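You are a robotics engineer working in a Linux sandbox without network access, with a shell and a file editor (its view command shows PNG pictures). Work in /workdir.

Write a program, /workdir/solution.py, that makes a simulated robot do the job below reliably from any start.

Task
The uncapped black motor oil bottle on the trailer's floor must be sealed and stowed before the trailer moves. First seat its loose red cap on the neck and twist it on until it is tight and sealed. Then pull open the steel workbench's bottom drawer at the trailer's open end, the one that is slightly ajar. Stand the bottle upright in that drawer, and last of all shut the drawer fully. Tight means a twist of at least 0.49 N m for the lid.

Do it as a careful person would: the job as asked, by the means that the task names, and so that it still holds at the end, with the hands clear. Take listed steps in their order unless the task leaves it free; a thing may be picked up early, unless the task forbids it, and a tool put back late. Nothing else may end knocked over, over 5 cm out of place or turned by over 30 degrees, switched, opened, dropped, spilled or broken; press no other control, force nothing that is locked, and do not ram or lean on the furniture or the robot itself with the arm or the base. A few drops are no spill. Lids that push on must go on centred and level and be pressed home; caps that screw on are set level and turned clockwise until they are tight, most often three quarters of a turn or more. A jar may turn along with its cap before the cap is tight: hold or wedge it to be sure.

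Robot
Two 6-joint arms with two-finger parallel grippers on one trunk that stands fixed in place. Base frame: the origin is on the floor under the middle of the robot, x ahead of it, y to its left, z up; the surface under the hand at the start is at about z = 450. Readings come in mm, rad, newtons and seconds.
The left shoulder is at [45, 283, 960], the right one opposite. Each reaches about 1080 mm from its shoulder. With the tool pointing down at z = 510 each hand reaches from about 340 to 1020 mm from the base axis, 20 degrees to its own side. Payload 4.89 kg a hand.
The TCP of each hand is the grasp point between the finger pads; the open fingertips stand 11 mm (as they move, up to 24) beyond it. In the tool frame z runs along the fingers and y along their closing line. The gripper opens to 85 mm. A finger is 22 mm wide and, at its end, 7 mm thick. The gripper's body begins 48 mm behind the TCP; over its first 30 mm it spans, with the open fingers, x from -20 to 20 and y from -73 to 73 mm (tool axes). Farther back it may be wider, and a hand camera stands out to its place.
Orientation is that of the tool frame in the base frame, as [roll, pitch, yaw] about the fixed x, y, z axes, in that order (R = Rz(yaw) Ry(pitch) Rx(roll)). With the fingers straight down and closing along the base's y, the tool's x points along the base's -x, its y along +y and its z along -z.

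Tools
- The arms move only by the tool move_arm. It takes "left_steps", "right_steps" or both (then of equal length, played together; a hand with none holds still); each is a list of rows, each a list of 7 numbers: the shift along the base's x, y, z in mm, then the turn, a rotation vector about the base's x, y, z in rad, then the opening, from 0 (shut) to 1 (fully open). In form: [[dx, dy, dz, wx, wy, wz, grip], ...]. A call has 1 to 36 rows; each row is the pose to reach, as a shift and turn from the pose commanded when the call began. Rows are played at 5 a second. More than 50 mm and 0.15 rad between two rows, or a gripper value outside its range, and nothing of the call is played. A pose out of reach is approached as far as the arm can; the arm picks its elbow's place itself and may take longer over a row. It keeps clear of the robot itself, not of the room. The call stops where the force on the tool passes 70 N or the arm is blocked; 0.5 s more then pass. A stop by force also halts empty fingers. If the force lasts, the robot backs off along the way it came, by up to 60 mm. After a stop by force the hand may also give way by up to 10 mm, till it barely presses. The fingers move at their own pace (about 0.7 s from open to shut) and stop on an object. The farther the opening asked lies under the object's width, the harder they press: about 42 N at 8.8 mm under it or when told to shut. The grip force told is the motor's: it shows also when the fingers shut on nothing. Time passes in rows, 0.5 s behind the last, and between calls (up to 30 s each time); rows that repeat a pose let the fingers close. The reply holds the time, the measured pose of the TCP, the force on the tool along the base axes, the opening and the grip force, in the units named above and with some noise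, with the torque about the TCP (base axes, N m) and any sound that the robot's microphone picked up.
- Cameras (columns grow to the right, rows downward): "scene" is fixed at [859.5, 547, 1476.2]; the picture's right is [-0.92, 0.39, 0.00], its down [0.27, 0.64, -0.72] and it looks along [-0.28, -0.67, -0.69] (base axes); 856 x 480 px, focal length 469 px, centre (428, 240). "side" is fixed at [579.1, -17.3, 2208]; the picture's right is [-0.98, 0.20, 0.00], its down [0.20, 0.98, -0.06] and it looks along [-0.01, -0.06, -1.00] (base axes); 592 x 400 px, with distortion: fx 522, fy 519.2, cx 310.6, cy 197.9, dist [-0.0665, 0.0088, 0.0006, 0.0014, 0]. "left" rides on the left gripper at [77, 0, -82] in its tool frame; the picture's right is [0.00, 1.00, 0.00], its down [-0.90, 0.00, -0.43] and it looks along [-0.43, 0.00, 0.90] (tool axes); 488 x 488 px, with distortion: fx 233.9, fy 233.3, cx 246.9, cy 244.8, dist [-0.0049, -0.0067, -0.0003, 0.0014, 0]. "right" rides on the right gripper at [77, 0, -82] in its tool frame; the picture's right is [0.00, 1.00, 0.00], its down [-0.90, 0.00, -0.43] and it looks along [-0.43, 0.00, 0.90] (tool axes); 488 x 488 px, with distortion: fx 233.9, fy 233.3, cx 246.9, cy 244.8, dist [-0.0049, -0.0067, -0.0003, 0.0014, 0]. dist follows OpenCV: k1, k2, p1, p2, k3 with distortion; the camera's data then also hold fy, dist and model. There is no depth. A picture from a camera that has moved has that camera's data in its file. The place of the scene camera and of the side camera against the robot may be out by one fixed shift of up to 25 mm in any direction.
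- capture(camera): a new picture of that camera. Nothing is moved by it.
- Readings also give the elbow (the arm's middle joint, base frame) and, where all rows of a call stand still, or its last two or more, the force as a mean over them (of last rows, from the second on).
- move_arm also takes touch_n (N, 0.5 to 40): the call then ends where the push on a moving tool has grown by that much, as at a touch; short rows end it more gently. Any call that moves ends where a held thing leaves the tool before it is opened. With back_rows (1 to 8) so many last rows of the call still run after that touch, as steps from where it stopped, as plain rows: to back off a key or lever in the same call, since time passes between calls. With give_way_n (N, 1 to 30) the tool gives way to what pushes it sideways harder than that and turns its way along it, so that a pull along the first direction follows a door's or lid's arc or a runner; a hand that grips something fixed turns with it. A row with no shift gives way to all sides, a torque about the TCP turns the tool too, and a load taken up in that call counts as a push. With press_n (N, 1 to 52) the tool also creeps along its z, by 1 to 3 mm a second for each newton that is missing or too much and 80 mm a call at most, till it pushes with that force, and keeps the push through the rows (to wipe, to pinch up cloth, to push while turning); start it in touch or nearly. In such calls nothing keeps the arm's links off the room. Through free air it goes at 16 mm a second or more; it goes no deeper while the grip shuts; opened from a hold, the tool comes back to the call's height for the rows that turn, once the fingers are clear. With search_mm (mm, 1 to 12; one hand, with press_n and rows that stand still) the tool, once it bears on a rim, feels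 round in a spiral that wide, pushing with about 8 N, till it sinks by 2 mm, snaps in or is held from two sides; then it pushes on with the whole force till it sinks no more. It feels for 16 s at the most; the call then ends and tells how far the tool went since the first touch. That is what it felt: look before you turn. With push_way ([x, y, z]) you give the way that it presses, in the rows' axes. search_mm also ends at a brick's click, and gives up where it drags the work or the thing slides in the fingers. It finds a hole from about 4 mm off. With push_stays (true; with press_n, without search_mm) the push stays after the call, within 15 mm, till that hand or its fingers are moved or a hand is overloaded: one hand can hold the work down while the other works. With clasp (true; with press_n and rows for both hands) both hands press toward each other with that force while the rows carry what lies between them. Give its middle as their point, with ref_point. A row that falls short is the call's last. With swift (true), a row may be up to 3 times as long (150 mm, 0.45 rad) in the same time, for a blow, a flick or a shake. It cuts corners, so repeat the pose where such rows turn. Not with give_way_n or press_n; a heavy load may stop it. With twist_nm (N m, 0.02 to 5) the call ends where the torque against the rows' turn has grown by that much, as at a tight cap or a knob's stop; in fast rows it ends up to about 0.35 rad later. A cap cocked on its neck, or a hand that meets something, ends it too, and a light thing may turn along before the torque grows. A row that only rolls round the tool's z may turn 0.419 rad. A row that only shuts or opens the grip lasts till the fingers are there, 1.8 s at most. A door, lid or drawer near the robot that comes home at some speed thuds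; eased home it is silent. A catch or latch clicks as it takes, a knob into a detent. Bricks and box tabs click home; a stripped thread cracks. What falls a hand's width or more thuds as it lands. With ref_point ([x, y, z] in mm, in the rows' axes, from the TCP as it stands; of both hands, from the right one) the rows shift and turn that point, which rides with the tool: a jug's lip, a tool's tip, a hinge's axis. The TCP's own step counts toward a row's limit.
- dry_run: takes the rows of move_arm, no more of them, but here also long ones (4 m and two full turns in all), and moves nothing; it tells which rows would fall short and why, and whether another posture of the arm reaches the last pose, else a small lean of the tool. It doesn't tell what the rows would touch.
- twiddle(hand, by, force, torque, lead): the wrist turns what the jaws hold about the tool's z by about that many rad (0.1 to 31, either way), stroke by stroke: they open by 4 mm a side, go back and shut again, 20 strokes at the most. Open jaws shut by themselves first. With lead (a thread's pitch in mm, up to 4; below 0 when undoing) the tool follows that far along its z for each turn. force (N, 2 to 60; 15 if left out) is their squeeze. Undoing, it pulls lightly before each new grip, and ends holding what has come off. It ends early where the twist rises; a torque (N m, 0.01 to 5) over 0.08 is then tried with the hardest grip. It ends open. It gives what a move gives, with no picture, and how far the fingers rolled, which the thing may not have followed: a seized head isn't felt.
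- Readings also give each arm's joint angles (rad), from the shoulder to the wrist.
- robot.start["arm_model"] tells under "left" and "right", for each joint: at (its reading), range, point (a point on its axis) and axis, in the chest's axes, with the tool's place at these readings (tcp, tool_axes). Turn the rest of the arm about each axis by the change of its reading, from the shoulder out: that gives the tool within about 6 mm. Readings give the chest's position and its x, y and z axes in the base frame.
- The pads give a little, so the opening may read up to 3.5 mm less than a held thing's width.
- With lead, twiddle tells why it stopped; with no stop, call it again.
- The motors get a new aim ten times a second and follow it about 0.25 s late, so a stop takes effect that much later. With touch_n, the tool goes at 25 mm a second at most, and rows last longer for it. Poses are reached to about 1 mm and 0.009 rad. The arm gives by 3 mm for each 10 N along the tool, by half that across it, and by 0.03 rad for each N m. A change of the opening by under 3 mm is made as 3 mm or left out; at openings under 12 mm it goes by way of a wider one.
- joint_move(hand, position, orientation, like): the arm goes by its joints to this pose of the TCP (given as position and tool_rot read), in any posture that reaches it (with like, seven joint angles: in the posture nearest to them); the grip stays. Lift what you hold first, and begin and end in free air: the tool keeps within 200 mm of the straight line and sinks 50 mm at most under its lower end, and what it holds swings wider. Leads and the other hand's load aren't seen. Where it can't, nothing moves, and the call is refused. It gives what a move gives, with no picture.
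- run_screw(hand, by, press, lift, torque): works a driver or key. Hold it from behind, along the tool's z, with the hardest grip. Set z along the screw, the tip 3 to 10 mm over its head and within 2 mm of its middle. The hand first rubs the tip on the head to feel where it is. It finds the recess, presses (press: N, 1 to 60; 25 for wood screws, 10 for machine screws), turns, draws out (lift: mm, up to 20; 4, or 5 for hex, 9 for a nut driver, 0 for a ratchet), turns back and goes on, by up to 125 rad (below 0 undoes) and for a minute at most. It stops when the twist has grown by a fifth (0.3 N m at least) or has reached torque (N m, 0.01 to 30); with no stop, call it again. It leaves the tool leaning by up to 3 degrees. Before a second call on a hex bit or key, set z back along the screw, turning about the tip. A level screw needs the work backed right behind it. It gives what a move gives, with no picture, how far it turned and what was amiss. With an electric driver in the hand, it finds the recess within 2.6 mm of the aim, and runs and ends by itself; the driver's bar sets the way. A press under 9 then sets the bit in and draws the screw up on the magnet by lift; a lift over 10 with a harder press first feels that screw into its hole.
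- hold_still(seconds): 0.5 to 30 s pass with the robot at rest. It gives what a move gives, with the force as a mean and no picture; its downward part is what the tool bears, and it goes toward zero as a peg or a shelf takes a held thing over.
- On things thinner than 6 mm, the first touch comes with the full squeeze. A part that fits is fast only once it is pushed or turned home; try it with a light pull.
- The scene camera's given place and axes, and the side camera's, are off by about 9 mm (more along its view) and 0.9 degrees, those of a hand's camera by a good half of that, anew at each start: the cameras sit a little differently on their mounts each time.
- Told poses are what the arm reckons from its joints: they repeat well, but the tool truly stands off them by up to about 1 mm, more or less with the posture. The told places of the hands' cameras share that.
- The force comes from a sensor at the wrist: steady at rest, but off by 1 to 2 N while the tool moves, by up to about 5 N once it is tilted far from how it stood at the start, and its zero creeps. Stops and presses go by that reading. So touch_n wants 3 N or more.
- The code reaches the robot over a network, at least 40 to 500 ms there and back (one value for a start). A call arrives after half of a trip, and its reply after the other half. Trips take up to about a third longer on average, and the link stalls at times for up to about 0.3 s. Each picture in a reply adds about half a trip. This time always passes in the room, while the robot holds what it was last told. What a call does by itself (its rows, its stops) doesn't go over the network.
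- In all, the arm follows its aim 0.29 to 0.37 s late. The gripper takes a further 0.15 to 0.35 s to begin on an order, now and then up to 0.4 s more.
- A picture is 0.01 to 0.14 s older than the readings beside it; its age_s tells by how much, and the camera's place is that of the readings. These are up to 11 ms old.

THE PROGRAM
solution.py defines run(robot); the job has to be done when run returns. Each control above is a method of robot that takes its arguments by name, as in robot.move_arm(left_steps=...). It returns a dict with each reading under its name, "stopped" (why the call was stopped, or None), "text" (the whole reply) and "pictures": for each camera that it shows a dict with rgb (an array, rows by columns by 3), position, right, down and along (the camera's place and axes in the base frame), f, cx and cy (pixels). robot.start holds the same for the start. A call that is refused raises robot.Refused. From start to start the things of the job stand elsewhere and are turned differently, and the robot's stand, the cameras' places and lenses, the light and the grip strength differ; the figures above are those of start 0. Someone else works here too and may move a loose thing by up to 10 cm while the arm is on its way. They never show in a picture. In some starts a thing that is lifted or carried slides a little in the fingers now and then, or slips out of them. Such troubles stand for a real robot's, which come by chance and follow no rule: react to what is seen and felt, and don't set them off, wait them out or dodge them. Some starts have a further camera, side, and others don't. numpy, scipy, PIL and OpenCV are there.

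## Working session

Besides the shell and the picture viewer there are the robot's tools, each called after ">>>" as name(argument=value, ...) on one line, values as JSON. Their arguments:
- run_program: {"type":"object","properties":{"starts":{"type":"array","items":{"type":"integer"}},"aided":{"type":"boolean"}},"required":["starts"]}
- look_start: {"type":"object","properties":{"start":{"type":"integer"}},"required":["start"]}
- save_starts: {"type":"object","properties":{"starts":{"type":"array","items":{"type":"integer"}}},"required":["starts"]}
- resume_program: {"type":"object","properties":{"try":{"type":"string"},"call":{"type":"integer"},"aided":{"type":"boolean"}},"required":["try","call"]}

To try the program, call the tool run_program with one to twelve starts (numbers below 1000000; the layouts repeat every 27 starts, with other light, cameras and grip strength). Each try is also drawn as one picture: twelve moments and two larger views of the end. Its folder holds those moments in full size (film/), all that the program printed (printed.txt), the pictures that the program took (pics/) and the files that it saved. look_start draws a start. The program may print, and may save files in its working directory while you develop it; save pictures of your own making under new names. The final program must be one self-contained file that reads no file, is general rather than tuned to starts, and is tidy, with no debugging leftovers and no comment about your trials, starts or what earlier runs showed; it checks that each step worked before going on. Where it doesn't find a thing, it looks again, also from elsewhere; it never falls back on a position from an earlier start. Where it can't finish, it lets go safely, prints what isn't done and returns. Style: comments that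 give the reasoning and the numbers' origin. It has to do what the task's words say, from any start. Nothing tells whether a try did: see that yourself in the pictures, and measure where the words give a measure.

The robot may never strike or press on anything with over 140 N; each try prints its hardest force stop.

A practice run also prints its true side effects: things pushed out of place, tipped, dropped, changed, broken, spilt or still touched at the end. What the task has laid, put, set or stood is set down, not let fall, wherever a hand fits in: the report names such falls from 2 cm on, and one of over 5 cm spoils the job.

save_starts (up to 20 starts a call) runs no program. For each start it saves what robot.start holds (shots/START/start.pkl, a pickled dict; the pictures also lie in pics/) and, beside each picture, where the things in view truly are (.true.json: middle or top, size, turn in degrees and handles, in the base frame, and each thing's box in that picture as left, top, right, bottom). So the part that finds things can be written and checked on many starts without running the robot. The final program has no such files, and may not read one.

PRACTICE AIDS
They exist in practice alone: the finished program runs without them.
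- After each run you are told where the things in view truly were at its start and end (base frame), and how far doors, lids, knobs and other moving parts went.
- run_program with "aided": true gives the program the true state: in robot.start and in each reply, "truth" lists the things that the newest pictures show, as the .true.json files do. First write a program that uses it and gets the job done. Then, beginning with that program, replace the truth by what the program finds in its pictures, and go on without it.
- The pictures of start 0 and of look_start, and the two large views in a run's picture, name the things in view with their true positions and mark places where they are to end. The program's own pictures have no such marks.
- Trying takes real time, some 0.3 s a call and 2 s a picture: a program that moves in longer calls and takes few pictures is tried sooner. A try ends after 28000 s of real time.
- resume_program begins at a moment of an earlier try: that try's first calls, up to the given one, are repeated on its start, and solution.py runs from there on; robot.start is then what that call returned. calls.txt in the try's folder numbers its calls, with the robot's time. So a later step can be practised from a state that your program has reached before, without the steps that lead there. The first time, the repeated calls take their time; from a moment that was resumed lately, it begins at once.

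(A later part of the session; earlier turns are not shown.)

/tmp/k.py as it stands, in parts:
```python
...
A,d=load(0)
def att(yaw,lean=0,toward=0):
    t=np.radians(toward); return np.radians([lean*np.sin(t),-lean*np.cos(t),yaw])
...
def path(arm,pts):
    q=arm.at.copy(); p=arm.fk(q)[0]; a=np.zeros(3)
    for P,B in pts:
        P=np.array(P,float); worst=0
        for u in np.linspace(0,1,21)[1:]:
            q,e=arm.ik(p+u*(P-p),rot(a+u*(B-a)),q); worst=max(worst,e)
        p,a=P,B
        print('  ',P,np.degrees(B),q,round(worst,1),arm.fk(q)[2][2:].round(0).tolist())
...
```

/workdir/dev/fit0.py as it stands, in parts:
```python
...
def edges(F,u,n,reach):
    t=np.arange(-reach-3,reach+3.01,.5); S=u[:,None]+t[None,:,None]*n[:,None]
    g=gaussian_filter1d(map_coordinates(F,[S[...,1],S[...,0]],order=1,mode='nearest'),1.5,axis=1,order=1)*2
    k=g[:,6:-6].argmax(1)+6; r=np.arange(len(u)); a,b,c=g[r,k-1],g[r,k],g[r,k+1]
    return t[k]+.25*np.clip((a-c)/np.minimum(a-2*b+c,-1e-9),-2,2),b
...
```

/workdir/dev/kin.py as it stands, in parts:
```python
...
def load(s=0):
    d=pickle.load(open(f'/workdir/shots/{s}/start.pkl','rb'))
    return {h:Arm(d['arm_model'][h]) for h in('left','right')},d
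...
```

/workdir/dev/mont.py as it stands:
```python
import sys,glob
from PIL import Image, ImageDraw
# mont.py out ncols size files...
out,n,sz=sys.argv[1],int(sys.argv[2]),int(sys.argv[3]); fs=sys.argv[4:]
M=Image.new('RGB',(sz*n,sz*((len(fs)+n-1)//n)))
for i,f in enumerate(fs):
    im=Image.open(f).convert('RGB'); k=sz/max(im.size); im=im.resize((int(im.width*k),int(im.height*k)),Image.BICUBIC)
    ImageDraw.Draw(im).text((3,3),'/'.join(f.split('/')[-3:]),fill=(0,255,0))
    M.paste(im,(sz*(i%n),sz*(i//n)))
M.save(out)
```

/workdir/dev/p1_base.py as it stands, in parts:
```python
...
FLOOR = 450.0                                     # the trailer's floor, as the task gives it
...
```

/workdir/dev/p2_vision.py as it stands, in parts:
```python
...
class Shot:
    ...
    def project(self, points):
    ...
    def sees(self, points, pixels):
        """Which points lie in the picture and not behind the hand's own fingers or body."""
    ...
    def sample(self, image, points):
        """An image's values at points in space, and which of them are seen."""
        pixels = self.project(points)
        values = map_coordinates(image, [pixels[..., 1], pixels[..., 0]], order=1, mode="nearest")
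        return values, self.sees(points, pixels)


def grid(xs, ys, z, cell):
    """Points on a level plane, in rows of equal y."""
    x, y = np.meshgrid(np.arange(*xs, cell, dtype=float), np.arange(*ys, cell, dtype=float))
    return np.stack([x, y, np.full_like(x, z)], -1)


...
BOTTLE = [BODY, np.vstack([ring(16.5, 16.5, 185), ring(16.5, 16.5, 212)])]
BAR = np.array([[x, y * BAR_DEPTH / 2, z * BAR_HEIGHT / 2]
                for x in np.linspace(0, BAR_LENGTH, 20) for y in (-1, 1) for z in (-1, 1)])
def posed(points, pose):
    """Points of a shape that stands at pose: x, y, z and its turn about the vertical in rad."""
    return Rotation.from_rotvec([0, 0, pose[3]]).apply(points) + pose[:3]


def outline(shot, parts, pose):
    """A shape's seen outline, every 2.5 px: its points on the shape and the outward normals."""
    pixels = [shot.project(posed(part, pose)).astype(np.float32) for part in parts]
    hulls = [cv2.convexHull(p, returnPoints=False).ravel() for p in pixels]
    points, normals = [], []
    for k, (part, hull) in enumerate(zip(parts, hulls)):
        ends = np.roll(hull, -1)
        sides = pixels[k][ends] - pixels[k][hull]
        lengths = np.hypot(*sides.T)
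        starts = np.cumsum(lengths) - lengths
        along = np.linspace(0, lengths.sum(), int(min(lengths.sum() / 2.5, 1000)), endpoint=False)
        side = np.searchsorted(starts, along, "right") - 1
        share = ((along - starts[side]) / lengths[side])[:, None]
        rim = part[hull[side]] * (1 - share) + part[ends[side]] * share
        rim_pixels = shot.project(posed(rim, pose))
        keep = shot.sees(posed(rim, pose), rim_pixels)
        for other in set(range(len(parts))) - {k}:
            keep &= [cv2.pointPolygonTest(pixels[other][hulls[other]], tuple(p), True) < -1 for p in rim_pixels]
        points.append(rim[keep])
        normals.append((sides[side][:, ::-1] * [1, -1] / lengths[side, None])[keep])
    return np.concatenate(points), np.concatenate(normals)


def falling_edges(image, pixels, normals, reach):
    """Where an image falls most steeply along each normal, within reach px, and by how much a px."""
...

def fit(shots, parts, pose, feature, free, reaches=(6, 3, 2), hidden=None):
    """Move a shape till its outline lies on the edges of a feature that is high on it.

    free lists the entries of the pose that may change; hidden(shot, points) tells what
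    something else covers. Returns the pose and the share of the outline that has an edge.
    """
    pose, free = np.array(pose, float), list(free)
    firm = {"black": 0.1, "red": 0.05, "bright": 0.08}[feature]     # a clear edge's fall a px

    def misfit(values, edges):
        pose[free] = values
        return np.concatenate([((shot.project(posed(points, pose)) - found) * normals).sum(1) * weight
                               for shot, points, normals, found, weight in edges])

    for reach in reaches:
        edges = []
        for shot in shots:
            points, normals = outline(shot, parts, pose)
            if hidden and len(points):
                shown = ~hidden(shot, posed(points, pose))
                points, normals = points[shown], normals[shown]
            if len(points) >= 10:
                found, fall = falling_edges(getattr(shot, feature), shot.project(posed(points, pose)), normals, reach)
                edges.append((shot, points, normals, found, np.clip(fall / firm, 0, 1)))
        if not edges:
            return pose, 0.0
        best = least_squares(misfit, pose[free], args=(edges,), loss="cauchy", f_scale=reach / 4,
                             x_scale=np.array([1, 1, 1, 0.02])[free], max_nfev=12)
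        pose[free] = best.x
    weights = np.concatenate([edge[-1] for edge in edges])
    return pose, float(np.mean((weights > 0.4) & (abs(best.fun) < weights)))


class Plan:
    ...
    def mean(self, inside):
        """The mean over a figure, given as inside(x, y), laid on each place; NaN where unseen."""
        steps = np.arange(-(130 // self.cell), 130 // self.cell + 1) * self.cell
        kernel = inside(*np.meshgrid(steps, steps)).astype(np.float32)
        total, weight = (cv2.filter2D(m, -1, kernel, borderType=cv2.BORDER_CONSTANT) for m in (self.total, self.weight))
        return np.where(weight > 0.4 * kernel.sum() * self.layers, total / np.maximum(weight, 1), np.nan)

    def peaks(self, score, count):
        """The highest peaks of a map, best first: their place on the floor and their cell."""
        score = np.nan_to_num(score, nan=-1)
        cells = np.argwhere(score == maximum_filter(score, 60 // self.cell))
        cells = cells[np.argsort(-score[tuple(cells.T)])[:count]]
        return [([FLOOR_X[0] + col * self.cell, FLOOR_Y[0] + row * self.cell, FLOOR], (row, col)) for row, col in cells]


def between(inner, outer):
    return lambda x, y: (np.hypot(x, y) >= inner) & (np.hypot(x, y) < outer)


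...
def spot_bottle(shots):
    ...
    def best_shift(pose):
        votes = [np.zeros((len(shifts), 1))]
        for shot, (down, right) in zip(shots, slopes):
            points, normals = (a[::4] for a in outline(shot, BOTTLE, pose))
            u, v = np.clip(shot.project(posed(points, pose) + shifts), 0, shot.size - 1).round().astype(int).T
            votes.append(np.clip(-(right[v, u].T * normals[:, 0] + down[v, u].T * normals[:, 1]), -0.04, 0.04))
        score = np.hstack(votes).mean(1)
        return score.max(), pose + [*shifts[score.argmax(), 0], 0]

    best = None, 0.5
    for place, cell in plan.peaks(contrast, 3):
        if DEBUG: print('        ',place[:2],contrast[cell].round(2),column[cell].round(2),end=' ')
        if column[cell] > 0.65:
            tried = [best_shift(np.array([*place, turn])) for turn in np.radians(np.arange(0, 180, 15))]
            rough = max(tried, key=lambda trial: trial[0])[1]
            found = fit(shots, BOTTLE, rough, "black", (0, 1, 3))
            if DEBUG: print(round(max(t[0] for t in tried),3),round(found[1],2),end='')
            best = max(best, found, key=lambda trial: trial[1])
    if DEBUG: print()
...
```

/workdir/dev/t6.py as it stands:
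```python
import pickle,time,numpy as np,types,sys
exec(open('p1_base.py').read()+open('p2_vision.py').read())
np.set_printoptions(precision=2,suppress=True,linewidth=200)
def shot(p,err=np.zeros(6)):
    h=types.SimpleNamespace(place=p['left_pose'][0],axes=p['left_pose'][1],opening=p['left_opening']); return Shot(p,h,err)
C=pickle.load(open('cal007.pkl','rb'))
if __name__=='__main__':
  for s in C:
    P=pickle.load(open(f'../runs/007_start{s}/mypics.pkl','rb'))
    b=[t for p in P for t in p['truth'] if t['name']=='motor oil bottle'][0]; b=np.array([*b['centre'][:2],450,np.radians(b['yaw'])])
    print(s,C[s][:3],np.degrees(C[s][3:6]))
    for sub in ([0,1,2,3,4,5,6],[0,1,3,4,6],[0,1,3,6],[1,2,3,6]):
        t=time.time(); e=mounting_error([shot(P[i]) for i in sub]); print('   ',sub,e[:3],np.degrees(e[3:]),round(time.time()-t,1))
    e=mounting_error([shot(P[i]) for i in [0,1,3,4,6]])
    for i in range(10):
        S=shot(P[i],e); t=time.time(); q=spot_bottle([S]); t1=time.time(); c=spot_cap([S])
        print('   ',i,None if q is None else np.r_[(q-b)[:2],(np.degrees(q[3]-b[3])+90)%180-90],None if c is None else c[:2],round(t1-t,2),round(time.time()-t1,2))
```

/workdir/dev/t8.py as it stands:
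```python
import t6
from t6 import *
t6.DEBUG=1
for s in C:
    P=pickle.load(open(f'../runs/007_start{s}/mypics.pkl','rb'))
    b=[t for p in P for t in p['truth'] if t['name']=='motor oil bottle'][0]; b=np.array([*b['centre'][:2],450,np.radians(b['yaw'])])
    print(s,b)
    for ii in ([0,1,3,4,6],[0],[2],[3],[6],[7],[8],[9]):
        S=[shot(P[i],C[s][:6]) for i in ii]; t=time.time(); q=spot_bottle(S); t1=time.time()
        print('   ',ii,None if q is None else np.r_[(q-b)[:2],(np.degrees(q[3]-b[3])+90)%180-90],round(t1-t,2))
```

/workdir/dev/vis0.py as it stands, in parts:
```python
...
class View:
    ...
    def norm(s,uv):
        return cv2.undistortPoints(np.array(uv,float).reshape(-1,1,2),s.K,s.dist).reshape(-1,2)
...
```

```bash
cd /workdir/dev && python3 - <<'E'
s=open('p2_vision.py').read()
a=s.index("    best = None, 0.5\n    for place, cell in plan.peaks(contrast, 3):")
s=s[:a]+'''    best = None, 0.4
    for place, cell in plan.peaks(contrast, 3):
        if DEBUG: print('        ',place[:2],contrast[cell].round(2),column[cell].round(2),end=' ')
        if column[cell] > 0.65:
            # Twice, because the outline changes with the place.
            tried = [best_shift(best_shift(np.array([*place, turn]))[1]) for turn in np.radians(np.arange(0, 180, 15))]
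            for _, rough in sorted(tried, key=lambda trial: -trial[0])[:3]:
                found = fit(shots, BOTTLE, rough, "black", (0, 1, 3))
                if DEBUG: print(round(found[1],2),end=' ')
                if found[1] > best[1] and on_open_floor(found[0]):
                    best = found
    if DEBUG: print()
    return best[0]


'''
s=s.replace('''def between(inner''','''def on_open_floor(place):
    return FLOOR_X[0] < place[0] < FLOOR_X[1] and FLOOR_Y[0] < place[1] < FLOOR_Y[1]


def between(inner''')
s=s.replace('''    """A shape's seen outline, every 2.5 px: its points on the shape and the outward normals."""''','''    """A shape's outline, every 2.5 px: its points on the shape and the outward normals."""''')
s=s.replace('''        keep = shot.sees(posed(rim, pose), rim_pixels)
''','''        keep = np.ones(len(rim), bool)
''')
s=s.replace('''            if hidden and len(points):
                shown = ~hidden(shot, posed(points, pose))
                points, normals = points[shown], normals[shown]
            if len(points) >= 10:
                found, fall = falling_edges(getattr(shot, feature), shot.project(posed(points, pose)), normals, reach)
                edges.append((shot, points, normals, found, np.clip(fall / firm, 0, 1)))
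''','''            places = posed(points, pose)
            pixels = shot.project(places)
            seen = shot.sees(places, pixels)
            if hidden:
                seen &= ~hidden(shot, places)
            if seen.sum() >= max(10, least * len(seen)):
                found, fall = falling_edges(getattr(shot, feature), pixels[seen], normals[seen], reach)
                edges.append((shot, points[seen], normals[seen], found, np.clip(fall / firm, 0, 1)))
''')
s=s.replace("reaches=(6, 3, 2), hidden=None):","reaches=(6, 3, 2), least=0.6, hidden=None):")
s=s.replace('''    free lists the entries of the pose that may change; hidden(shot, points) tells what
    something else covers. Returns the pose and the share of the outline that has an edge.''','''    free lists the entries of the pose that may change. A shot counts if it shows the share
    least of the outline; hidden(shot, points) tells what something else covers. Returns the
    pose and the support: the share of the seen outline that has an edge under it.''')
open('p2_vision.py','w').write(s)
E
python3 t8.py | sed 's/np.int64//g;s/  */ /g'
```

```text
0 [631. 198. 450. -0.75]
 [(650), (195)] 0.79 0.85 0.78 0.78 0.78 [(290), (80)] 0.65 0.79 0.2 0.14 0.14 [(300), (-305)] 0.44 0.67 0.08 0.0 0.0 
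 [0, 1, 3, 4, 6] [-0.81 -0.05 0.34] 1.66
 [(645), (200)] 0.77 0.82 0.88 0.86 0.88 [(390), (-60)] 0.44 0.62 [(340), (-255)] 0.39 0.63 
 [0] [-0.97 -0.14 0.31] 0.08
 [(700), (235)] 0.83 0.98 0.96 0.97 0.96 [(335), (-120)] 0.43 0.63 [(380), (-60)] 0.41 0.57 
 [2] [-1.14 -0.13 0.12] 0.11
 [(650), (190)] 0.83 0.89 0.69 0.69 0.45 [(290), (75)] 0.7 0.84 0.0 0.0 0.0 [(385), (-75)] 0.45 0.62 
 [3] [-0.66 0.02 0.43] 0.16
 [(290), (115)] 0.77 0.81 0.14 0.3 0.24 [(295), (-150)] 0.53 0.69 0.13 0.16 0.23 [(315), (-265)] 0.43 0.59 
 [6] None 0.21
 [(645), (215)] 0.7 0.89 0.75 0.75 0.75 [(470), (145)] 0.45 0.6 [(540), (40)] 0.39 0.52 
 [7] [-0.77 0.1 1.24] 0.12
 [(620), (205)] 0.78 0.88 0.82 0.82 0.68 [(355), (130)] 0.34 0.53 [(425), (-25)] 0.31 0.51 
 [8] [ 0.05 -0.5 0.72] 0.13
 [(635), (155)] 0.71 0.88 0.69 0.7 0.67 [(380), (130)] 0.41 0.64 [(580), (460)] 0.21 0.21 
 [9] [-0.29 -0.31 -0.78] 0.13
1 [438. 90. 450. 1.8]
 [(435), (85)] 0.66 0.91 0.61 0.61 0.61 [(290), (70)] 0.52 0.89 0.53 0.48 0.42 [(300), (-310)] 0.48 0.7 0.0 0.0 0.0 
 [0, 1, 3, 4, 6] [ 0.68 -0.38 -0.05] 1.46
 [(440), (65)] 0.64 0.92 0.58 0.58 0.6 [(425), (115)] 0.63 0.88 0.58 0.6 0.58 [(340), (-260)] 0.43 0.69 0.0 0.0 0.0 
 [0] [ 0.67 -0.36 0.51] 0.26
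 [(435), (70)] 0.69 0.95 0.56 0.46 0.3 [(330), (55)] 0.44 0.8 0.56 0.3 0.47 [(325), (-125)] 0.41 0.67 0.23 0.1 0.07 
 [2] [-0.41 -0.52 -0.13] 0.36
 [(420), (85)] 0.62 0.93 0.67 0.68 0.68 [(460), (-185)] 0.37 0.61 [(405), (-55)] 0.37 0.7 0.0 0.0 0.0 
 [3] [ 1.67 0.13 -1.71] 0.16
 [(435), (90)] 0.85 0.97 0.78 0.77 0.82 [(290), (90)] 0.63 0.89 0.47 0.5 0.55 [(295), (-160)] 0.52 0.67 0.28 0.31 0.31 
 [6] [ 0.18 -1.1 0.2 ] 0.31
 [(450), (120)] 0.62 0.87 0.3 0.61 0.6 [(310), (85)] 0.55 0.78 0.62 0.61 0.27 [(305), (-155)] 0.48 0.62 
 [7] [ 0.56 0.13 -0.42] 0.31
 [(440), (85)] 0.76 0.94 0.65 0.53 0.44 [(290), (10)] 0.52 0.79 0.0 0.0 0.0 [(295), (160)] 0.3 0.59 
 [8] [-0.11 0.85 0.38] 0.29
 [(420), (70)] 0.72 0.9 0.43 0.44 0.21 [(295), (35)] 0.42 0.73 0.0 0.0 0.0 [(315), (-170)] 0.41 0.54 
 [9] [-0.29 -0.4 2.48] 0.25
3 [708. 229. 450. -3.14]
 [(715), (245)] 0.82 0.89 0.89 0.89 0.89 [(290), (90)] 0.67 0.79 0.18 0.18 0.17 [(295), (-115)] 0.45 0.66 0.2 0.11 0.11 
 [0, 1, 3, 4, 6] [-0.78 -0.69 -0.27] 1.37
 [(725), (240)] 0.81 0.88 0.89 0.89 0.89 [(390), (-55)] 0.4 0.54 [(340), (-260)] 0.38 0.59 
 [0] [-1.89 -0.57 -0.14] 0.08
 [(740), (275)] 0.88 0.93 0.97 0.95 0.62 [(330), (-135)] 0.43 0.62 [(385), (-55)] 0.38 0.52 
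 [2] [-1.76 -1.22 -1.48] 0.11
 [(700), (240)] 0.83 0.89 0.81 0.81 0.81 [(290), (85)] 0.7 0.86 0.0 0.0 0.0 [(415), (-50)] 0.33 0.48 
 [3] [-0.73 -0.53 0.14] 0.17
 [(290), (120)] 0.69 0.74 0.24 0.25 0.15 [(295), (-150)] 0.48 0.64 [(320), (-270)] 0.42 0.58 
 [6] None 0.11
 [(705), (250)] 0.74 0.92 0.78 0.78 0.78 [(475), (90)] 0.46 0.61 [(940), (125)] 0.16 0.21 
 [7] [-1.04 -0.71 -0.16] 0.13
 [(695), (230)] 0.89 0.96 0.82 0.82 0.82 [(525), (160)] 0.41 0.5 [(535), (85)] 0.4 0.5 
 [8] [-0.78 0.73 -0.15] 0.15
 [(710), (205)] 0.73 0.9 0.87 0.87 0.87 [(375), (145)] 0.48 0.65 0.0 0.0 0.0 [(445), (165)] 0.44 0.58 
 [9] [ 0.41 1.08 -0.1 ] 0.28
6 [518. 69. 450. -0.91]
 [(525), (45)] 0.7 0.9 0.54 0.54 0.54 [(290), (100)] 0.61 0.84 0.15 0.15 0.14 [(295), (-135)] 0.42 0.65 
 [0, 1, 3, 4, 6] [-0.05 -0.58 0.71] 0.9
 [(530), (45)] 0.74 0.94 0.55 0.55 0.24 [(335), (-120)] 0.4 0.67 0.12 0.01 0.04 [(330), (-250)] 0.36 0.61 
 [0] [-0.65 -0.9 0.21] 0.19
 [(525), (55)] 0.76 0.94 0.71 0.71 0.23 [(320), (-140)] 0.44 0.68 0.24 0.01 0.06 [(325), (85)] 0.41 0.68 0.07 0.0 0.0 
 [2] [ 0.06 -0.17 0.25] 0.33
 [(290), (105)] 0.65 0.92 0.0 0.0 0.0 [(525), (35)] 0.65 0.87 0.26 0.28 0.13 [(480), (80)] 0.63 0.89 0.26 0.28 0.29 
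 [3] None 0.24
 [(505), (75)] 0.83 0.96 0.68 0.68 0.68 [(290), (120)] 0.67 0.75 0.16 0.26 0.15 [(290), (-160)] 0.44 0.54 
 [6] [ 3.33 -3.99 0.66] 0.18
 [(535), (55)] 0.65 0.92 0.64 0.64 0.65 [(290), (70)] 0.5 0.76 0.0 0.08 0.0 [(290), (140)] 0.48 0.67 0.0 0.0 0.0 
 [7] [-0.64 -0.27 0.65] 0.44
 [(510), (75)] 0.8 0.98 0.68 0.68 0.11 [(290), (95)] 0.64 0.86 0.0 0.0 0.03 [(300), (-160)] 0.49 0.71 0.0 0.0 0.0 
 [8] [ 0.71 -1.14 0.21] 0.39
 [(520), (30)] 0.68 0.88 0.65 0.44 0.65 [(330), (-50)] 0.4 0.7 0.0 0.0 0.0 [(310), (35)] 0.4 0.73 0.0 0.0 0.0 
 [9] [ 0.11 -0.66 -0.54] 0.29
13 [698. 57. 450. -0.87]
 [(695), (60)] 0.8 0.93 0.78 0.78 0.78 [(290), (110)] 0.67 0.78 0.17 0.18 0.07 [(290), (435)] 0.54 0.56 
 [0, 1, 3, 4, 6] [-1.47 -0.3 0.65] 0.93
 [(695), (65)] 0.77 0.89 0.69 0.69 0.69 [(580), (35)] 0.39 0.54 [(385), (-50)] 0.39 0.53 
 [0] [-0.95 -0.13 1.14] 0.1
 [(705), (65)] 0.75 0.92 0.84 0.84 0.84 [(325), (-125)] 0.39 0.56 [(325), (-35)] 0.38 0.54 
 [2] [-0.85 -0.28 0.64] 0.12
 [(690), (60)] 0.83 0.95 0.81 0.8 0.8 [(290), (120)] 0.73 0.86 0.12 0.12 0.17 [(295), (395)] 0.7 0.74 0.0 0.0 0.0 
 [3] [-1.05 -0.72 0.59] 0.35
 [(290), (120)] 0.59 0.64 [(290), (-155)] 0.44 0.54 [(290), (395)] 0.29 0.29 
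 [6] None 0.02
 [(690), (80)] 0.7 0.94 0.68 0.69 0.69 [(595), (15)] 0.43 0.63 [(415), (110)] 0.28 0.4 
 [7] [-0.36 0.25 0.79] 0.15
 [(690), (60)] 0.83 0.97 0.81 0.81 0.31 [(440), (-55)] 0.38 0.59 [(590), (35)] 0.37 0.58 
 [8] [ 0.04 -0.43 0.54] 0.15
 [(700), (25)] 0.72 0.9 0.71 0.68 0.66 [(435), (-35)] 0.44 0.69 0.0 0.0 0.0 [(450), (175)] 0.18 0.23 
 [9] [-0.71 -1.2 1.62] 0.24
20 [381. -46. 450. 1.64]
 [(365), (-40)] 0.68 0.85 0.45 0.44 0.44 [(290), (120)] 0.63 0.76 0.18 0.15 0.18 [(290), (420)] 0.5 0.51 
 [0, 1, 3, 4, 6] [ 0.14 0.23 -0.05] 0.95
 [(350), (-40)] 0.66 0.88 0.32 0.46 0.0 [(670), (-330)] 0.39 0.41 [(550), (60)] 0.3 0.38 
 [0] [ 0.94 0.22 -0.21] 0.11
 [(345), (-35)] 0.71 0.94 0.49 0.49 0.13 [(325), (130)] 0.38 0.52 [(660), (-330)] 0.37 0.38 
 [2] [ 1.36 0.66 -1.25] 0.14
 [(290), (125)] 0.74 0.88 0.09 0.17 0.16 [(380), (-25)] 0.74 0.93 0.0 0.0 0.0 [(295), (395)] 0.64 0.67 0.0 0.0 0.0 
 [3] None 0.29
 [(360), (-50)] 0.66 0.76 0.57 0.58 0.18 [(290), (120)] 0.55 0.59 [(290), (-250)] 0.33 0.48 
 [6] [-0.03 0.05 -0.2 ] 0.12
 [(390), (-65)] 0.67 0.92 0.66 0.67 0.63 [(290), (-250)] 0.34 0.43 [(290), (90)] 0.27 0.4 
 [7] [0.04 0.43 0.67] 0.13
 [(380), (-55)] 0.81 0.98 0.6 0.6 0.31 [(290), (-130)] 0.57 0.83 0.6 0.22 0.31 [(290), (100)] 0.38 0.59 
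 [8] [-0.53 0.78 -0.83] 0.3
 [(355), (-65)] 0.84 0.97 0.28 0.24 0.19 [(290), (100)] 0.52 0.69 0.35 0.18 0.17 [(535), (15)] 0.22 0.24 
 [9] None 0.33
```

```bash
cd /workdir/dev && cat > p3_drawer.py <<'E'
def brighter_than_around(shot, points):
    """By how much level bars through these points outshine what lies just over and under them."""
    rays = (points - shot.place) * [0, 1, 1]
    across = np.cross(rays / np.linalg.norm(rays, axis=-1, keepdims=True), [1, 0, 0])
    # A handle looks 10 to 20 mm thick from any side: 4 mm off its middle is on it, 15 mm is not.
    (a, b, c, over, under), seen = zip(*(shot.sample(shot.bright, points + k * across) for k in (-4, 0, 4, -15, 15)))
    return (a + b + c) / 3 - np.maximum(over, under), np.all(seen, 0)


def spot_handles(shots):
    """The poses of the near ends of the drawers' handles beside the hand, the lowest first.

    They run along the trailer, so each is one point in a cross-section: the one where all
    the shots, taken from different heights, show a bright band.
    """
    x, y, z = shots[0].tcp
    section = np.stack(np.meshgrid(np.linspace(x - 40, x + 100, 8), np.arange(y - 320, y - 40, 2.0),
                                   np.arange(FLOOR + 100, z + 150, 2.0), indexing="ij"), -1)
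    bands, seen = zip(*(brighter_than_around(shot, section) for shot in shots))
    seen = np.mean(seen, 1) > 0.3
    score = np.where(seen.sum(0) >= 2, np.where(seen, np.median(bands, 1), np.inf).min(0), 0)
    handles = []
    if DEBUG: cv2.imwrite('/tmp/sec.png',np.clip(score.T[::-1]*300+50,0,255))
    for cell in np.argwhere((score == maximum_filter(score, 30)) & (score > 0.15)):
        middle = section[0, cell[0], cell[1]]
        line = middle - np.arange(0, 400, 2.0)[:, None] * [1, 0, 0]
        bands, seen = zip(*(brighter_than_around(shot, line) for shot in shots))
        band = np.where(seen, bands, np.inf).min(0)
        end = line[np.argmin(np.isfinite(band) & (band > 0.3 * score[tuple(cell)]))]
        pose, support = fit(shots, [BAR], [*end, 0], "bright", (0, 1, 2, 3), least=0.2)
        if DEBUG: print('    ',middle,score[tuple(cell)].round(2),end,pose[:3],np.degrees(pose[3]).round(2),round(support,2))
        if support > 0.5:
            handles.append(pose)
    return sorted(handles, key=lambda pose: pose[2])


E
cat > t9.py <<'E'
import t6
from t6 import *
exec(open('p3_drawer.py').read(),t6.__dict__)
t6.DEBUG=1
for s in C:
    P=pickle.load(open(f'../runs/007_start{s}/mypics.pkl','rb'))
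    S=[shot(P[i],C[s][:6]) for i in (11,12,13)]; t=time.time(); print(s); H=t6.spot_handles(S); print(round(time.time()-t,2))
    if s==1:
        ims=[]
        for v in S:
            im=cv2.resize(np.clip(255*(v.rgb/255)**.7,0,255).astype(np.uint8),None,fx=3,fy=3,interpolation=cv2.INTER_CUBIC)
            u=v.project(posed(outline(v,[BAR],H[0])[0],H[0]))
            for p in ((u+.5)*3-.5).round().astype(int): cv2.circle(im,tuple(map(int,p)),1,(0,255,0),-1)
            r=int(np.median(u[:,1])*3); ims.append(im[r-130:r+70])
        cv2.imwrite('/tmp/m.png',np.vstack(ims)[...,::-1])
E
python3 t9.py
```

```text
0
     [ 559.9 -421.6  832. ] 0.32 [ 463.9 -421.6  832. ] [ 446.68 -436.84  827.43] 0.17 0.47
     [ 559.9 -355.6  844. ] 0.66 [ 481.9 -355.6  844. ] [ 481.65 -356.88  846.22] 0.07 0.47
     [ 559.9 -305.6  888. ] 0.46 [ 515.9 -305.6  888. ] [ 518.73 -305.53  890.5 ] -0.39 0.47
     [ 559.9 -253.6  950. ] 0.44 [ 559.9 -253.6  950. ] [ 560.03 -257.48  949.4 ] 0.02 0.87
0.93
1
     [ 560.6 -425.7  830. ] 0.33 [ 454.6 -425.7  830. ] [ 445.85 -438.36  825.98] 0.0 0.51
     [ 560.6 -355.7  844. ] 0.66 [ 482.6 -355.7  844. ] [ 481.67 -356.51  846.97] -0.18 0.49
     [ 560.6 -289.7  906. ] 0.41 [ 538.6 -289.7  906. ] [ 537.18 -285.76  907.1 ] -0.01 0.52
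     [ 560.6 -255.7  952. ] 0.38 [ 560.6 -255.7  952. ] [ 556.96 -259.    951.56] -0.03 0.49
0.91
3
     [ 559.8 -423.6  830. ] 0.33 [ 513.8 -423.6  830. ] [ 502.64 -436.95  826.32] -0.03 0.47
     [ 559.8 -355.6  844. ] 0.7 [ 481.8 -355.6  844. ] [ 481.2  -357.31  846.51] 0.05 0.46
     [ 559.8 -309.6  886. ] 0.43 [ 513.8 -309.6  886. ] [ 514.87 -311.49  888.17] 0.05 0.27
     [ 559.8 -251.6  952. ] 0.43 [ 559.8 -251.6  952. ] [ 555.79 -257.34  950.82] -0.02 0.53
0.95
6
     [ 559.5 -420.8  832. ] 0.31 [ 471.5 -420.8  832. ] [ 479.43 -425.83  832.94] -0.12 0.49
     [ 559.5 -354.8  844. ] 0.68 [ 481.5 -354.8  844. ] [ 470.56 -369.56  835.62] -0.07 0.96
     [ 559.5 -288.8  906. ] 0.38 [ 547.5 -288.8  906. ] [ 547.63 -281.95  909.19] -0.15 0.55
     [ 559.5 -252.8  956. ] 0.43 [ 559.5 -252.8  956. ] [ 556.31 -255.82  954.93] -0.08 0.48
0.87
13
     [ 560.  -423.5  830. ] 0.35 [ 462.  -423.5  830. ] [ 445.81 -435.83  824.99] 0.11 0.35
     [ 560.  -355.5  844. ] 0.68 [ 480.  -355.5  844. ] [ 469.49 -369.19  835.92] 0.01 0.9
     [ 560.  -307.5  890. ] 0.49 [ 512.  -307.5  890. ] [ 511.85 -310.34  891.32] 0.04 0.25
     [ 560.  -253.5  956. ] 0.43 [ 560.  -253.5  956. ] [ 558.39 -256.6   955.21] -0.03 0.85
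0.87
20
     [ 559.5 -418.4  832. ] 0.28 [ 467.5 -418.4  832. ] [ 465.19 -425.48  832.9 ] 0.3 0.47
     [ 559.5 -352.4  846. ] 0.66 [ 485.5 -352.4  846. ] [ 482.84 -356.38  846.47] 0.03 0.51
     [ 559.5 -288.4  908. ] 0.45 [ 537.5 -288.4  908. ] [ 538.6  -285.35  909.18] 0.02 0.51
     [ 559.5 -252.4  956. ] 0.42 [ 559.5 -252.4  956. ] [ 553.8  -257.69  954.46] 0.2 0.43
0.81[ WARN:0@1.082] global loadsave.cpp:1063 imwrite_ Unsupported depth image for selected encoder is fallbacked to CV_8U.
```

View /tmp/m.png

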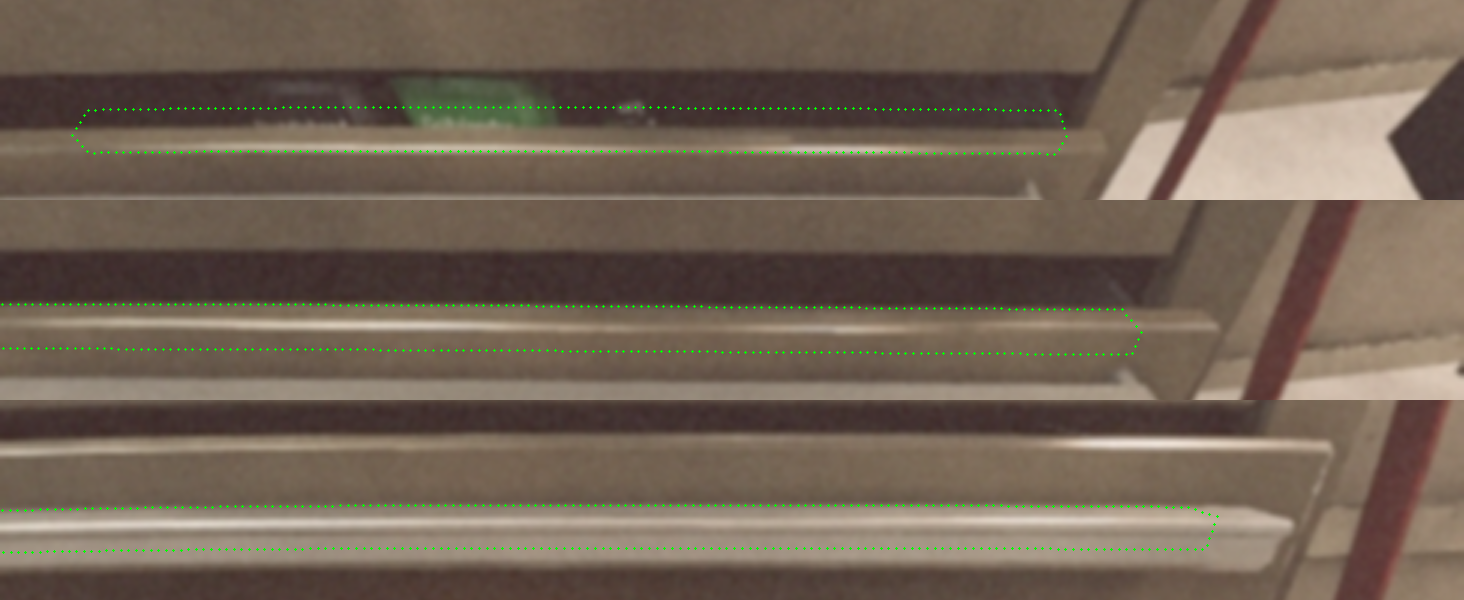

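```bash
cd /workdir/dev && cat > t10.py <<'E'
import t6
from t6 import *
rows=[]
for s in (0,6):
    P=pickle.load(open(f'../runs/007_start{s}/mypics.pkl','rb'))
    S=[shot(P[i],C[s][:6]) for i in (11,12,13,14)]; ims=[]
    sec=np.stack(np.meshgrid(np.linspace(540,660,30),np.arange(-420,-340,.2),np.arange(870,800,-.2),indexing='ij'),-1)
    for v in S:
        b=np.exp(v.sample(v.bright,sec)[0]).mean(0).T; im=np.repeat((b/b.max()*255).astype(np.uint8)[...,None],3,2).copy()
        for y in range(-420,-340,10): cv2.line(im,((y+420)*5,0),((y+420)*5,350),(0,160,0),1); cv2.putText(im,str(y),((y+420)*5,12),0,.35,(0,255,255))
        for z in range(800,871,10): cv2.line(im,(0,(870-z)*5),(400,(870-z)*5),(0,160,0),1); cv2.putText(im,str(z),(0,(870-z)*5),0,.35,(0,255,255))
        ims.append(im); print(v.place)
    rows.append(np.hstack(ims))
cv2.imwrite('/tmp/m.png',np.vstack(rows))
E
python3 t10.py; cd ..; ls runs/005_start0/pics/*left.png; python3 dev/mont.py /tmp/m2.png 2 700 $(ls runs/006_start3/pics/*left.png | sed -n 2,3p)
```

```text
[ 595.81 -137.21 1057.44]
[ 597.48 -193.98  961.3 ]
[ 595.79 -185.14  866.42]
[ 547.67 -194.21  865.08]
[ 604.81 -134.54 1067.64]
[ 605.51 -186.04  970.  ]
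[ 604.1  -176.36  873.79]
[ 540.42 -186.69  877.  ]
runs/005_start0/pics/000_left.png
runs/005_start0/pics/006_left.png
runs/005_start0/pics/012_left.png
runs/005_start0/pics/025_left.png
runs/005_start0/pics/027_left.png
runs/005_start0/pics/029_left.png
```

View /tmp/m.png

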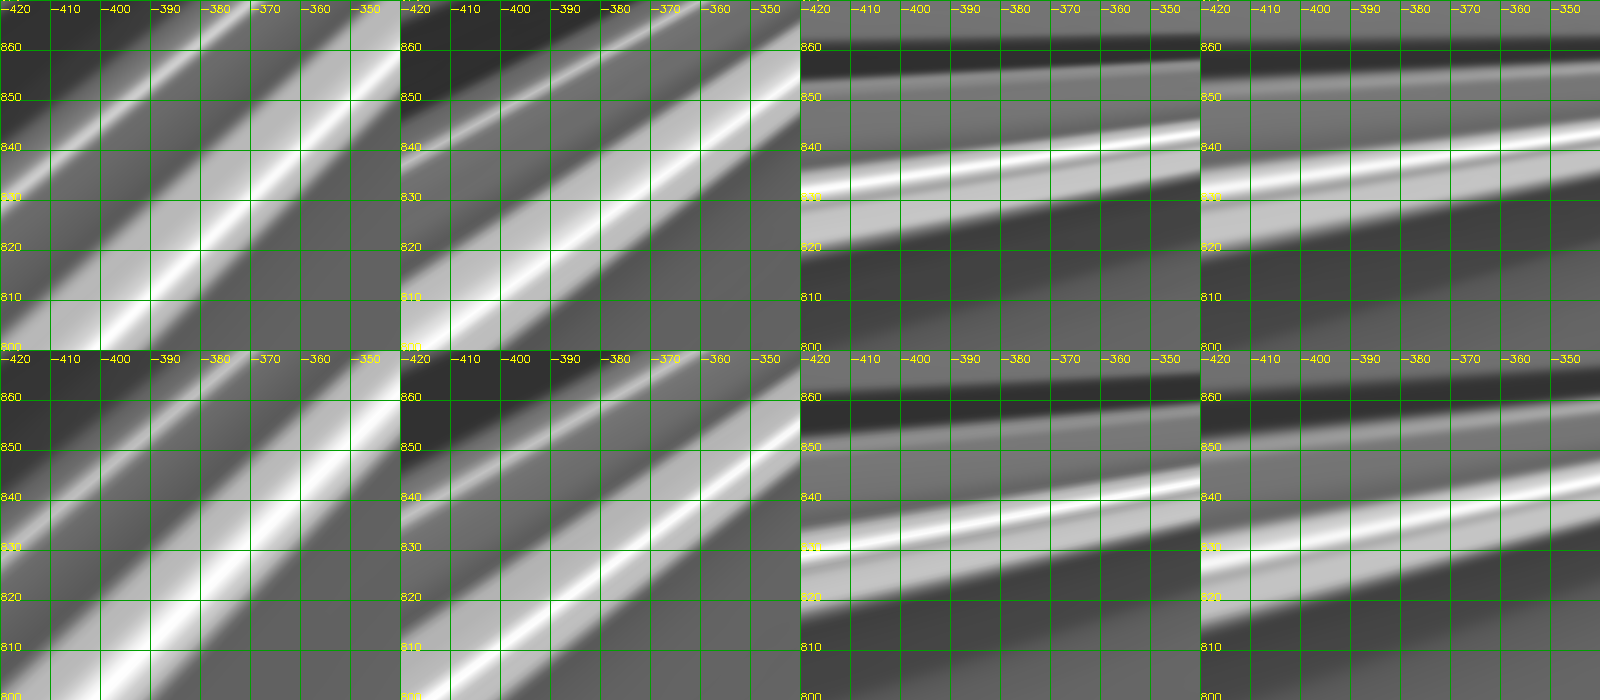

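View /tmp/m2.png

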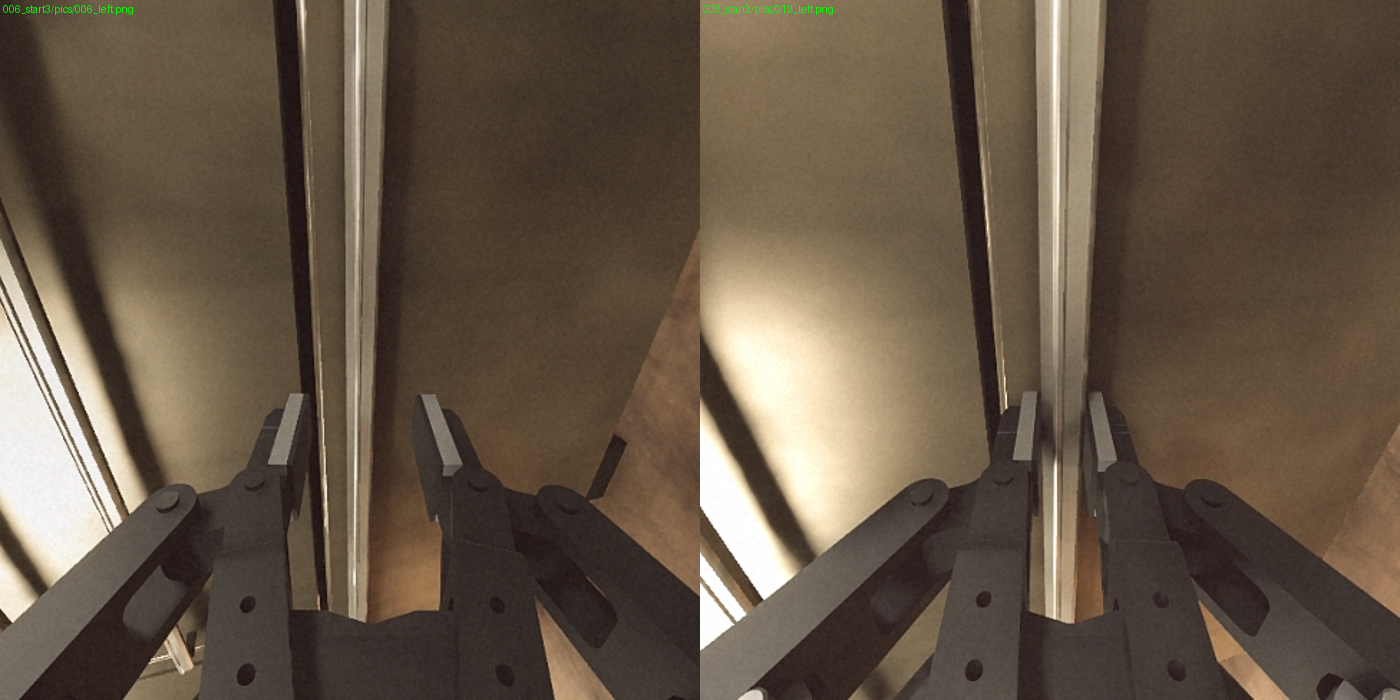

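```bash
cd /workdir/dev && cat > p3_drawer.py <<'E'
def band_contrast(shot, points):
    """How sharply a handle through each of these points would stand out, at its weaker edge."""
    rays = (points - shot.place) * [0, 1, 1]
    across = np.cross(rays / np.linalg.norm(rays, axis=-1, keepdims=True), [1, 0, 0])
    half = (abs(across[..., 1:2]) * BAR_DEPTH + abs(across[..., 2:]) * BAR_HEIGHT) / 2
    (a, b, c, d), seen = zip(*(shot.sample(shot.bright, points + side * (half + more) * across)
                               for side in (1, -1) for more in (-3, 3)))
    return np.minimum(a - b, c - d), np.all(seen, 0)


def spot_handles(shots):
    """The poses of the near ends of the drawers' handles ahead of the hand, the lowest first.

    They run along the trailer, so each is one point in a cross-section: one where all the
    shots, taken from different heights, show a bright band of the right thickness.
    """
    x, y, z = max((shot.tcp for shot in shots), key=lambda tcp: tcp[2])
    section = np.stack(np.meshgrid(np.linspace(x - 40, x + 60, 5), np.arange(y - 340, y - 60, 2.0),
                                   np.arange(FLOOR + 100, z + 100, 1.0), indexing="ij"), -1)
    bands, seen = zip(*(band_contrast(shot, section) for shot in shots))
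    score = (np.median(bands, 1) * np.any(seen, 1)).min(0)
    handles = []
    if DEBUG: cv2.imwrite('/tmp/sec.png',np.clip(score.T[::-1]*300+50,0,255).astype(np.uint8))
    for cell in np.argwhere((score == maximum_filter(score, (20, 40))) & (score > 0.1)):
        line = section[0, cell[0], cell[1]] - np.arange(0, 400, 2.0)[:, None] * [1, 0, 0]
        bands, seen = zip(*(band_contrast(shot, line) for shot in shots))
        band = gaussian_filter1d((np.array(bands) * seen).sum(0) / np.maximum(np.sum(seen, 0), 1), 2)
        end = line[np.argmin(band > 0.4 * band[0])]
        pose, support = fit(shots, [BAR], [*end, 0], "bright", (0, 1, 2, 3), (3, 2, 2), least=0.2)
        if DEBUG: print('    ',score[tuple(cell)].round(2),end,pose[:3],np.degrees(pose[3]).round(2),round(support,2))
        if support > 0.65:
            handles.append(pose)
    return sorted(handles, key=lambda pose: pose[2])


def clutter(shots, xs, ys, floor):
    """The places in an open drawer over which something stands.

    The drawer's liner is plain, so a point in space belongs to a thing if every shot shows
    an edge near it. The planes lie 20 mm apart, up to the drawer's rim.
    """
    edges = []
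    for shot in shots:
        tones = cv2.GaussianBlur(np.sqrt(shot.rgb), (0, 0), 1.5)
        slope = np.hypot(*np.gradient(tones, axis=(0, 1))).max(-1)
        edges.append(maximum_filter(slope, 11))
    taken = 0
    for z in np.arange(floor + 10, floor - DRAWER_FLOOR, 20):
        points = grid(xs, ys, z, 5)
        values, seen = zip(*(shot.sample(edge, points) for shot, edge in zip(shots, edges)))
        taken = np.maximum(taken, np.where(seen, values, np.inf).min(0) * (np.sum(seen, 0) >= 2).clip(1e-9))
    if DEBUG: return taken
    return points[taken > 0.15]


E
python3 t9.py
cat > /tmp/k2.py <<'E'
import sys; sys.path.insert(0,'/tmp')
from k import *
L=A['left']
path(L,[((600,0,900),att(0)),((600,-150,960),att(90,72,-90)),((600,-150,890),att(90,82,-90)),((600,-150,810),att(90,85,-90)),((640,-250,870),att(0,75,-90)),((640,-360,838),att(0,75,-90)),((640,-80,838),att(0,75,-90)),((640,-30,852),att(0,75,-90)),((640,-30,1000),att(0,75,-90)),((560,-200,960),att(90,25,-90)),((690,-200,960),att(90,25,-90)),((620,-100,1000),att(90,30,-90))])
E
python3 /tmp/k2.py
```

```text
0
     0.12 [ 451.9 -429.6  826. ] [ 450.89 -420.08  829.47] 0.11 0.54
     0.71 [ 469.9 -369.6  835. ] [ 470.74 -369.3   836.11] 0.16 0.95
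0.85
1
     0.12 [ 482.6 -435.7  822. ] [ 479.29 -428.14  823.66] -0.36 0.53
     0.63 [ 468.6 -369.7  835. ] [ 470.77 -369.47  836.38] -0.04 0.96
0.7
3
     0.13 [ 451.8 -431.6  825. ] [ 446.73 -439.35  826.22] 0.28 0.49
     0.65 [ 467.8 -371.6  834. ] [ 470.29 -369.76  836.3 ] 0.13 0.94
0.75
6
     0.13 [ 451.5 -434.8  821. ] [ 448.27 -431.35  821.18] -0.47 0.47
     0.66 [ 469.5 -368.8  835. ] [ 470.55 -369.56  835.62] -0.07 0.96
0.7
13
     0.13 [ 456.  -429.5  824. ] [ 457.65 -422.01  827.16] -0.04 0.53
     0.69 [ 468.  -367.5  836. ] [ 469.49 -369.2   835.92] 0.01 0.9
0.7
20
     0.14 [ 475.5 -434.4  820. ] [ 471.18 -429.39  821.76] -0.03 0.43
     0.66 [ 471.5 -368.4  835. ] [ 471.74 -368.78  835.92] 0.16 0.96
0.72
   [600.   0. 900.] [0. 0. 0.] [0.46 0.55 1.5  2.05 1.57 0.46] 0.2 [[256.0, 314.0, 1322.0], [567.0, 158.0, 1142.0], [510.0, 45.0, 1142.0], [600.0, -0.0, 1042.0]]
   [ 600. -150.  960.] [-72.  -0.  90.] [0.35 0.79 1.65 3.25 0.47 2.44] 0.0 [[340.0, 310.0, 1260.0], [579.0, 223.0, 962.0], [535.0, 104.0, 962.0], [600.0, -15.0, 1004.0]]
   [ 600. -150.  890.] [-82.  -0.  90.] [0.34 1.07 1.52 3.75 0.36 2.76] 0.1 [[409.0, 291.0, 1165.0], [605.0, 223.0, 832.0], [563.0, 103.0, 832.0], [600.0, -9.0, 910.0]]
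   [ 600. -150.  810.] [-85.  -0.  90.] [0.33 1.28 1.37 3.96 0.34 2.9 ] 0.0 [[443.0, 280.0, 1080.0], [617.0, 220.0, 735.0], [576.0, 100.0, 735.0], [600.0, -9.0, 822.0]]
   [ 640. -250.  870.] [-75.  -0.   0.] [0.46 1.16 1.22 3.4  0.52 1.09] 0.2 [[406.0, 241.0, 1130.0], [650.0, 121.0, 847.0], [594.0, 7.0, 847.0], [640.0, -113.0, 907.0]]
   [ 640. -360.  838.] [-75.  -0.   0.] [0.59 1.4  0.77 3.29 0.64 1.2 ] 0.1 [[405.0, 182.0, 1033.0], [674.0, 4.0, 811.0], [604.0, -102.0, 811.0], [640.0, -223.0, 875.0]]
   [640. -80. 838.] [-75.  -0.   0.] [0.22 1.02 1.63 3.33 0.34 0.71] 0.0 [[411.0, 335.0, 1184.0], [592.0, 295.0, 838.0], [564.0, 171.0, 838.0], [640.0, 57.0, 875.0]]
   [640. -30. 852.] [-75.  -0.   0.] [0.14 0.92 1.75 3.15 0.3  0.49] 0.0 [[393.0, 366.0, 1218.0], [570.0, 342.0, 869.0], [552.0, 216.0, 869.0], [640.0, 107.0, 889.0]]
   [ 640.  -30. 1000.] [-75.  -0.   0.] [0.14 0.63 1.77 2.87 0.3  0.49] 0.1 [[306.0, 379.0, 1304.0], [569.0, 342.0, 1017.0], [552.0, 216.0, 1017.0], [640.0, 107.0, 1037.0]]
   [ 560. -200.  960.] [-25.  -0.  90.] [0.62 0.63 1.34 2.23 1.22 2.23] 0.0 [[259.0, 271.0, 1305.0], [555.0, 62.0, 1153.0], [481.0, -42.0, 1153.0], [560.0, -140.0, 1089.0]]
   [ 690. -200.  960.] [-25.  -0.  90.] [0.52 0.86 0.91 2.   1.2  2.14] 0.1 [[336.0, 253.0, 1236.0], [669.0, 61.0, 1157.0], [606.0, -49.0, 1157.0], [690.0, -140.0, 1089.0]]
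   [ 620. -100. 1000.] [-30.  -0.  90.] [0.42 0.52 1.42 2.17 1.1  2.05] 0.1 [[250.0, 327.0, 1329.0], [583.0, 177.0, 1186.0], [531.0, 61.0, 1186.0], [620.0, -29.0, 1123.0]]
```

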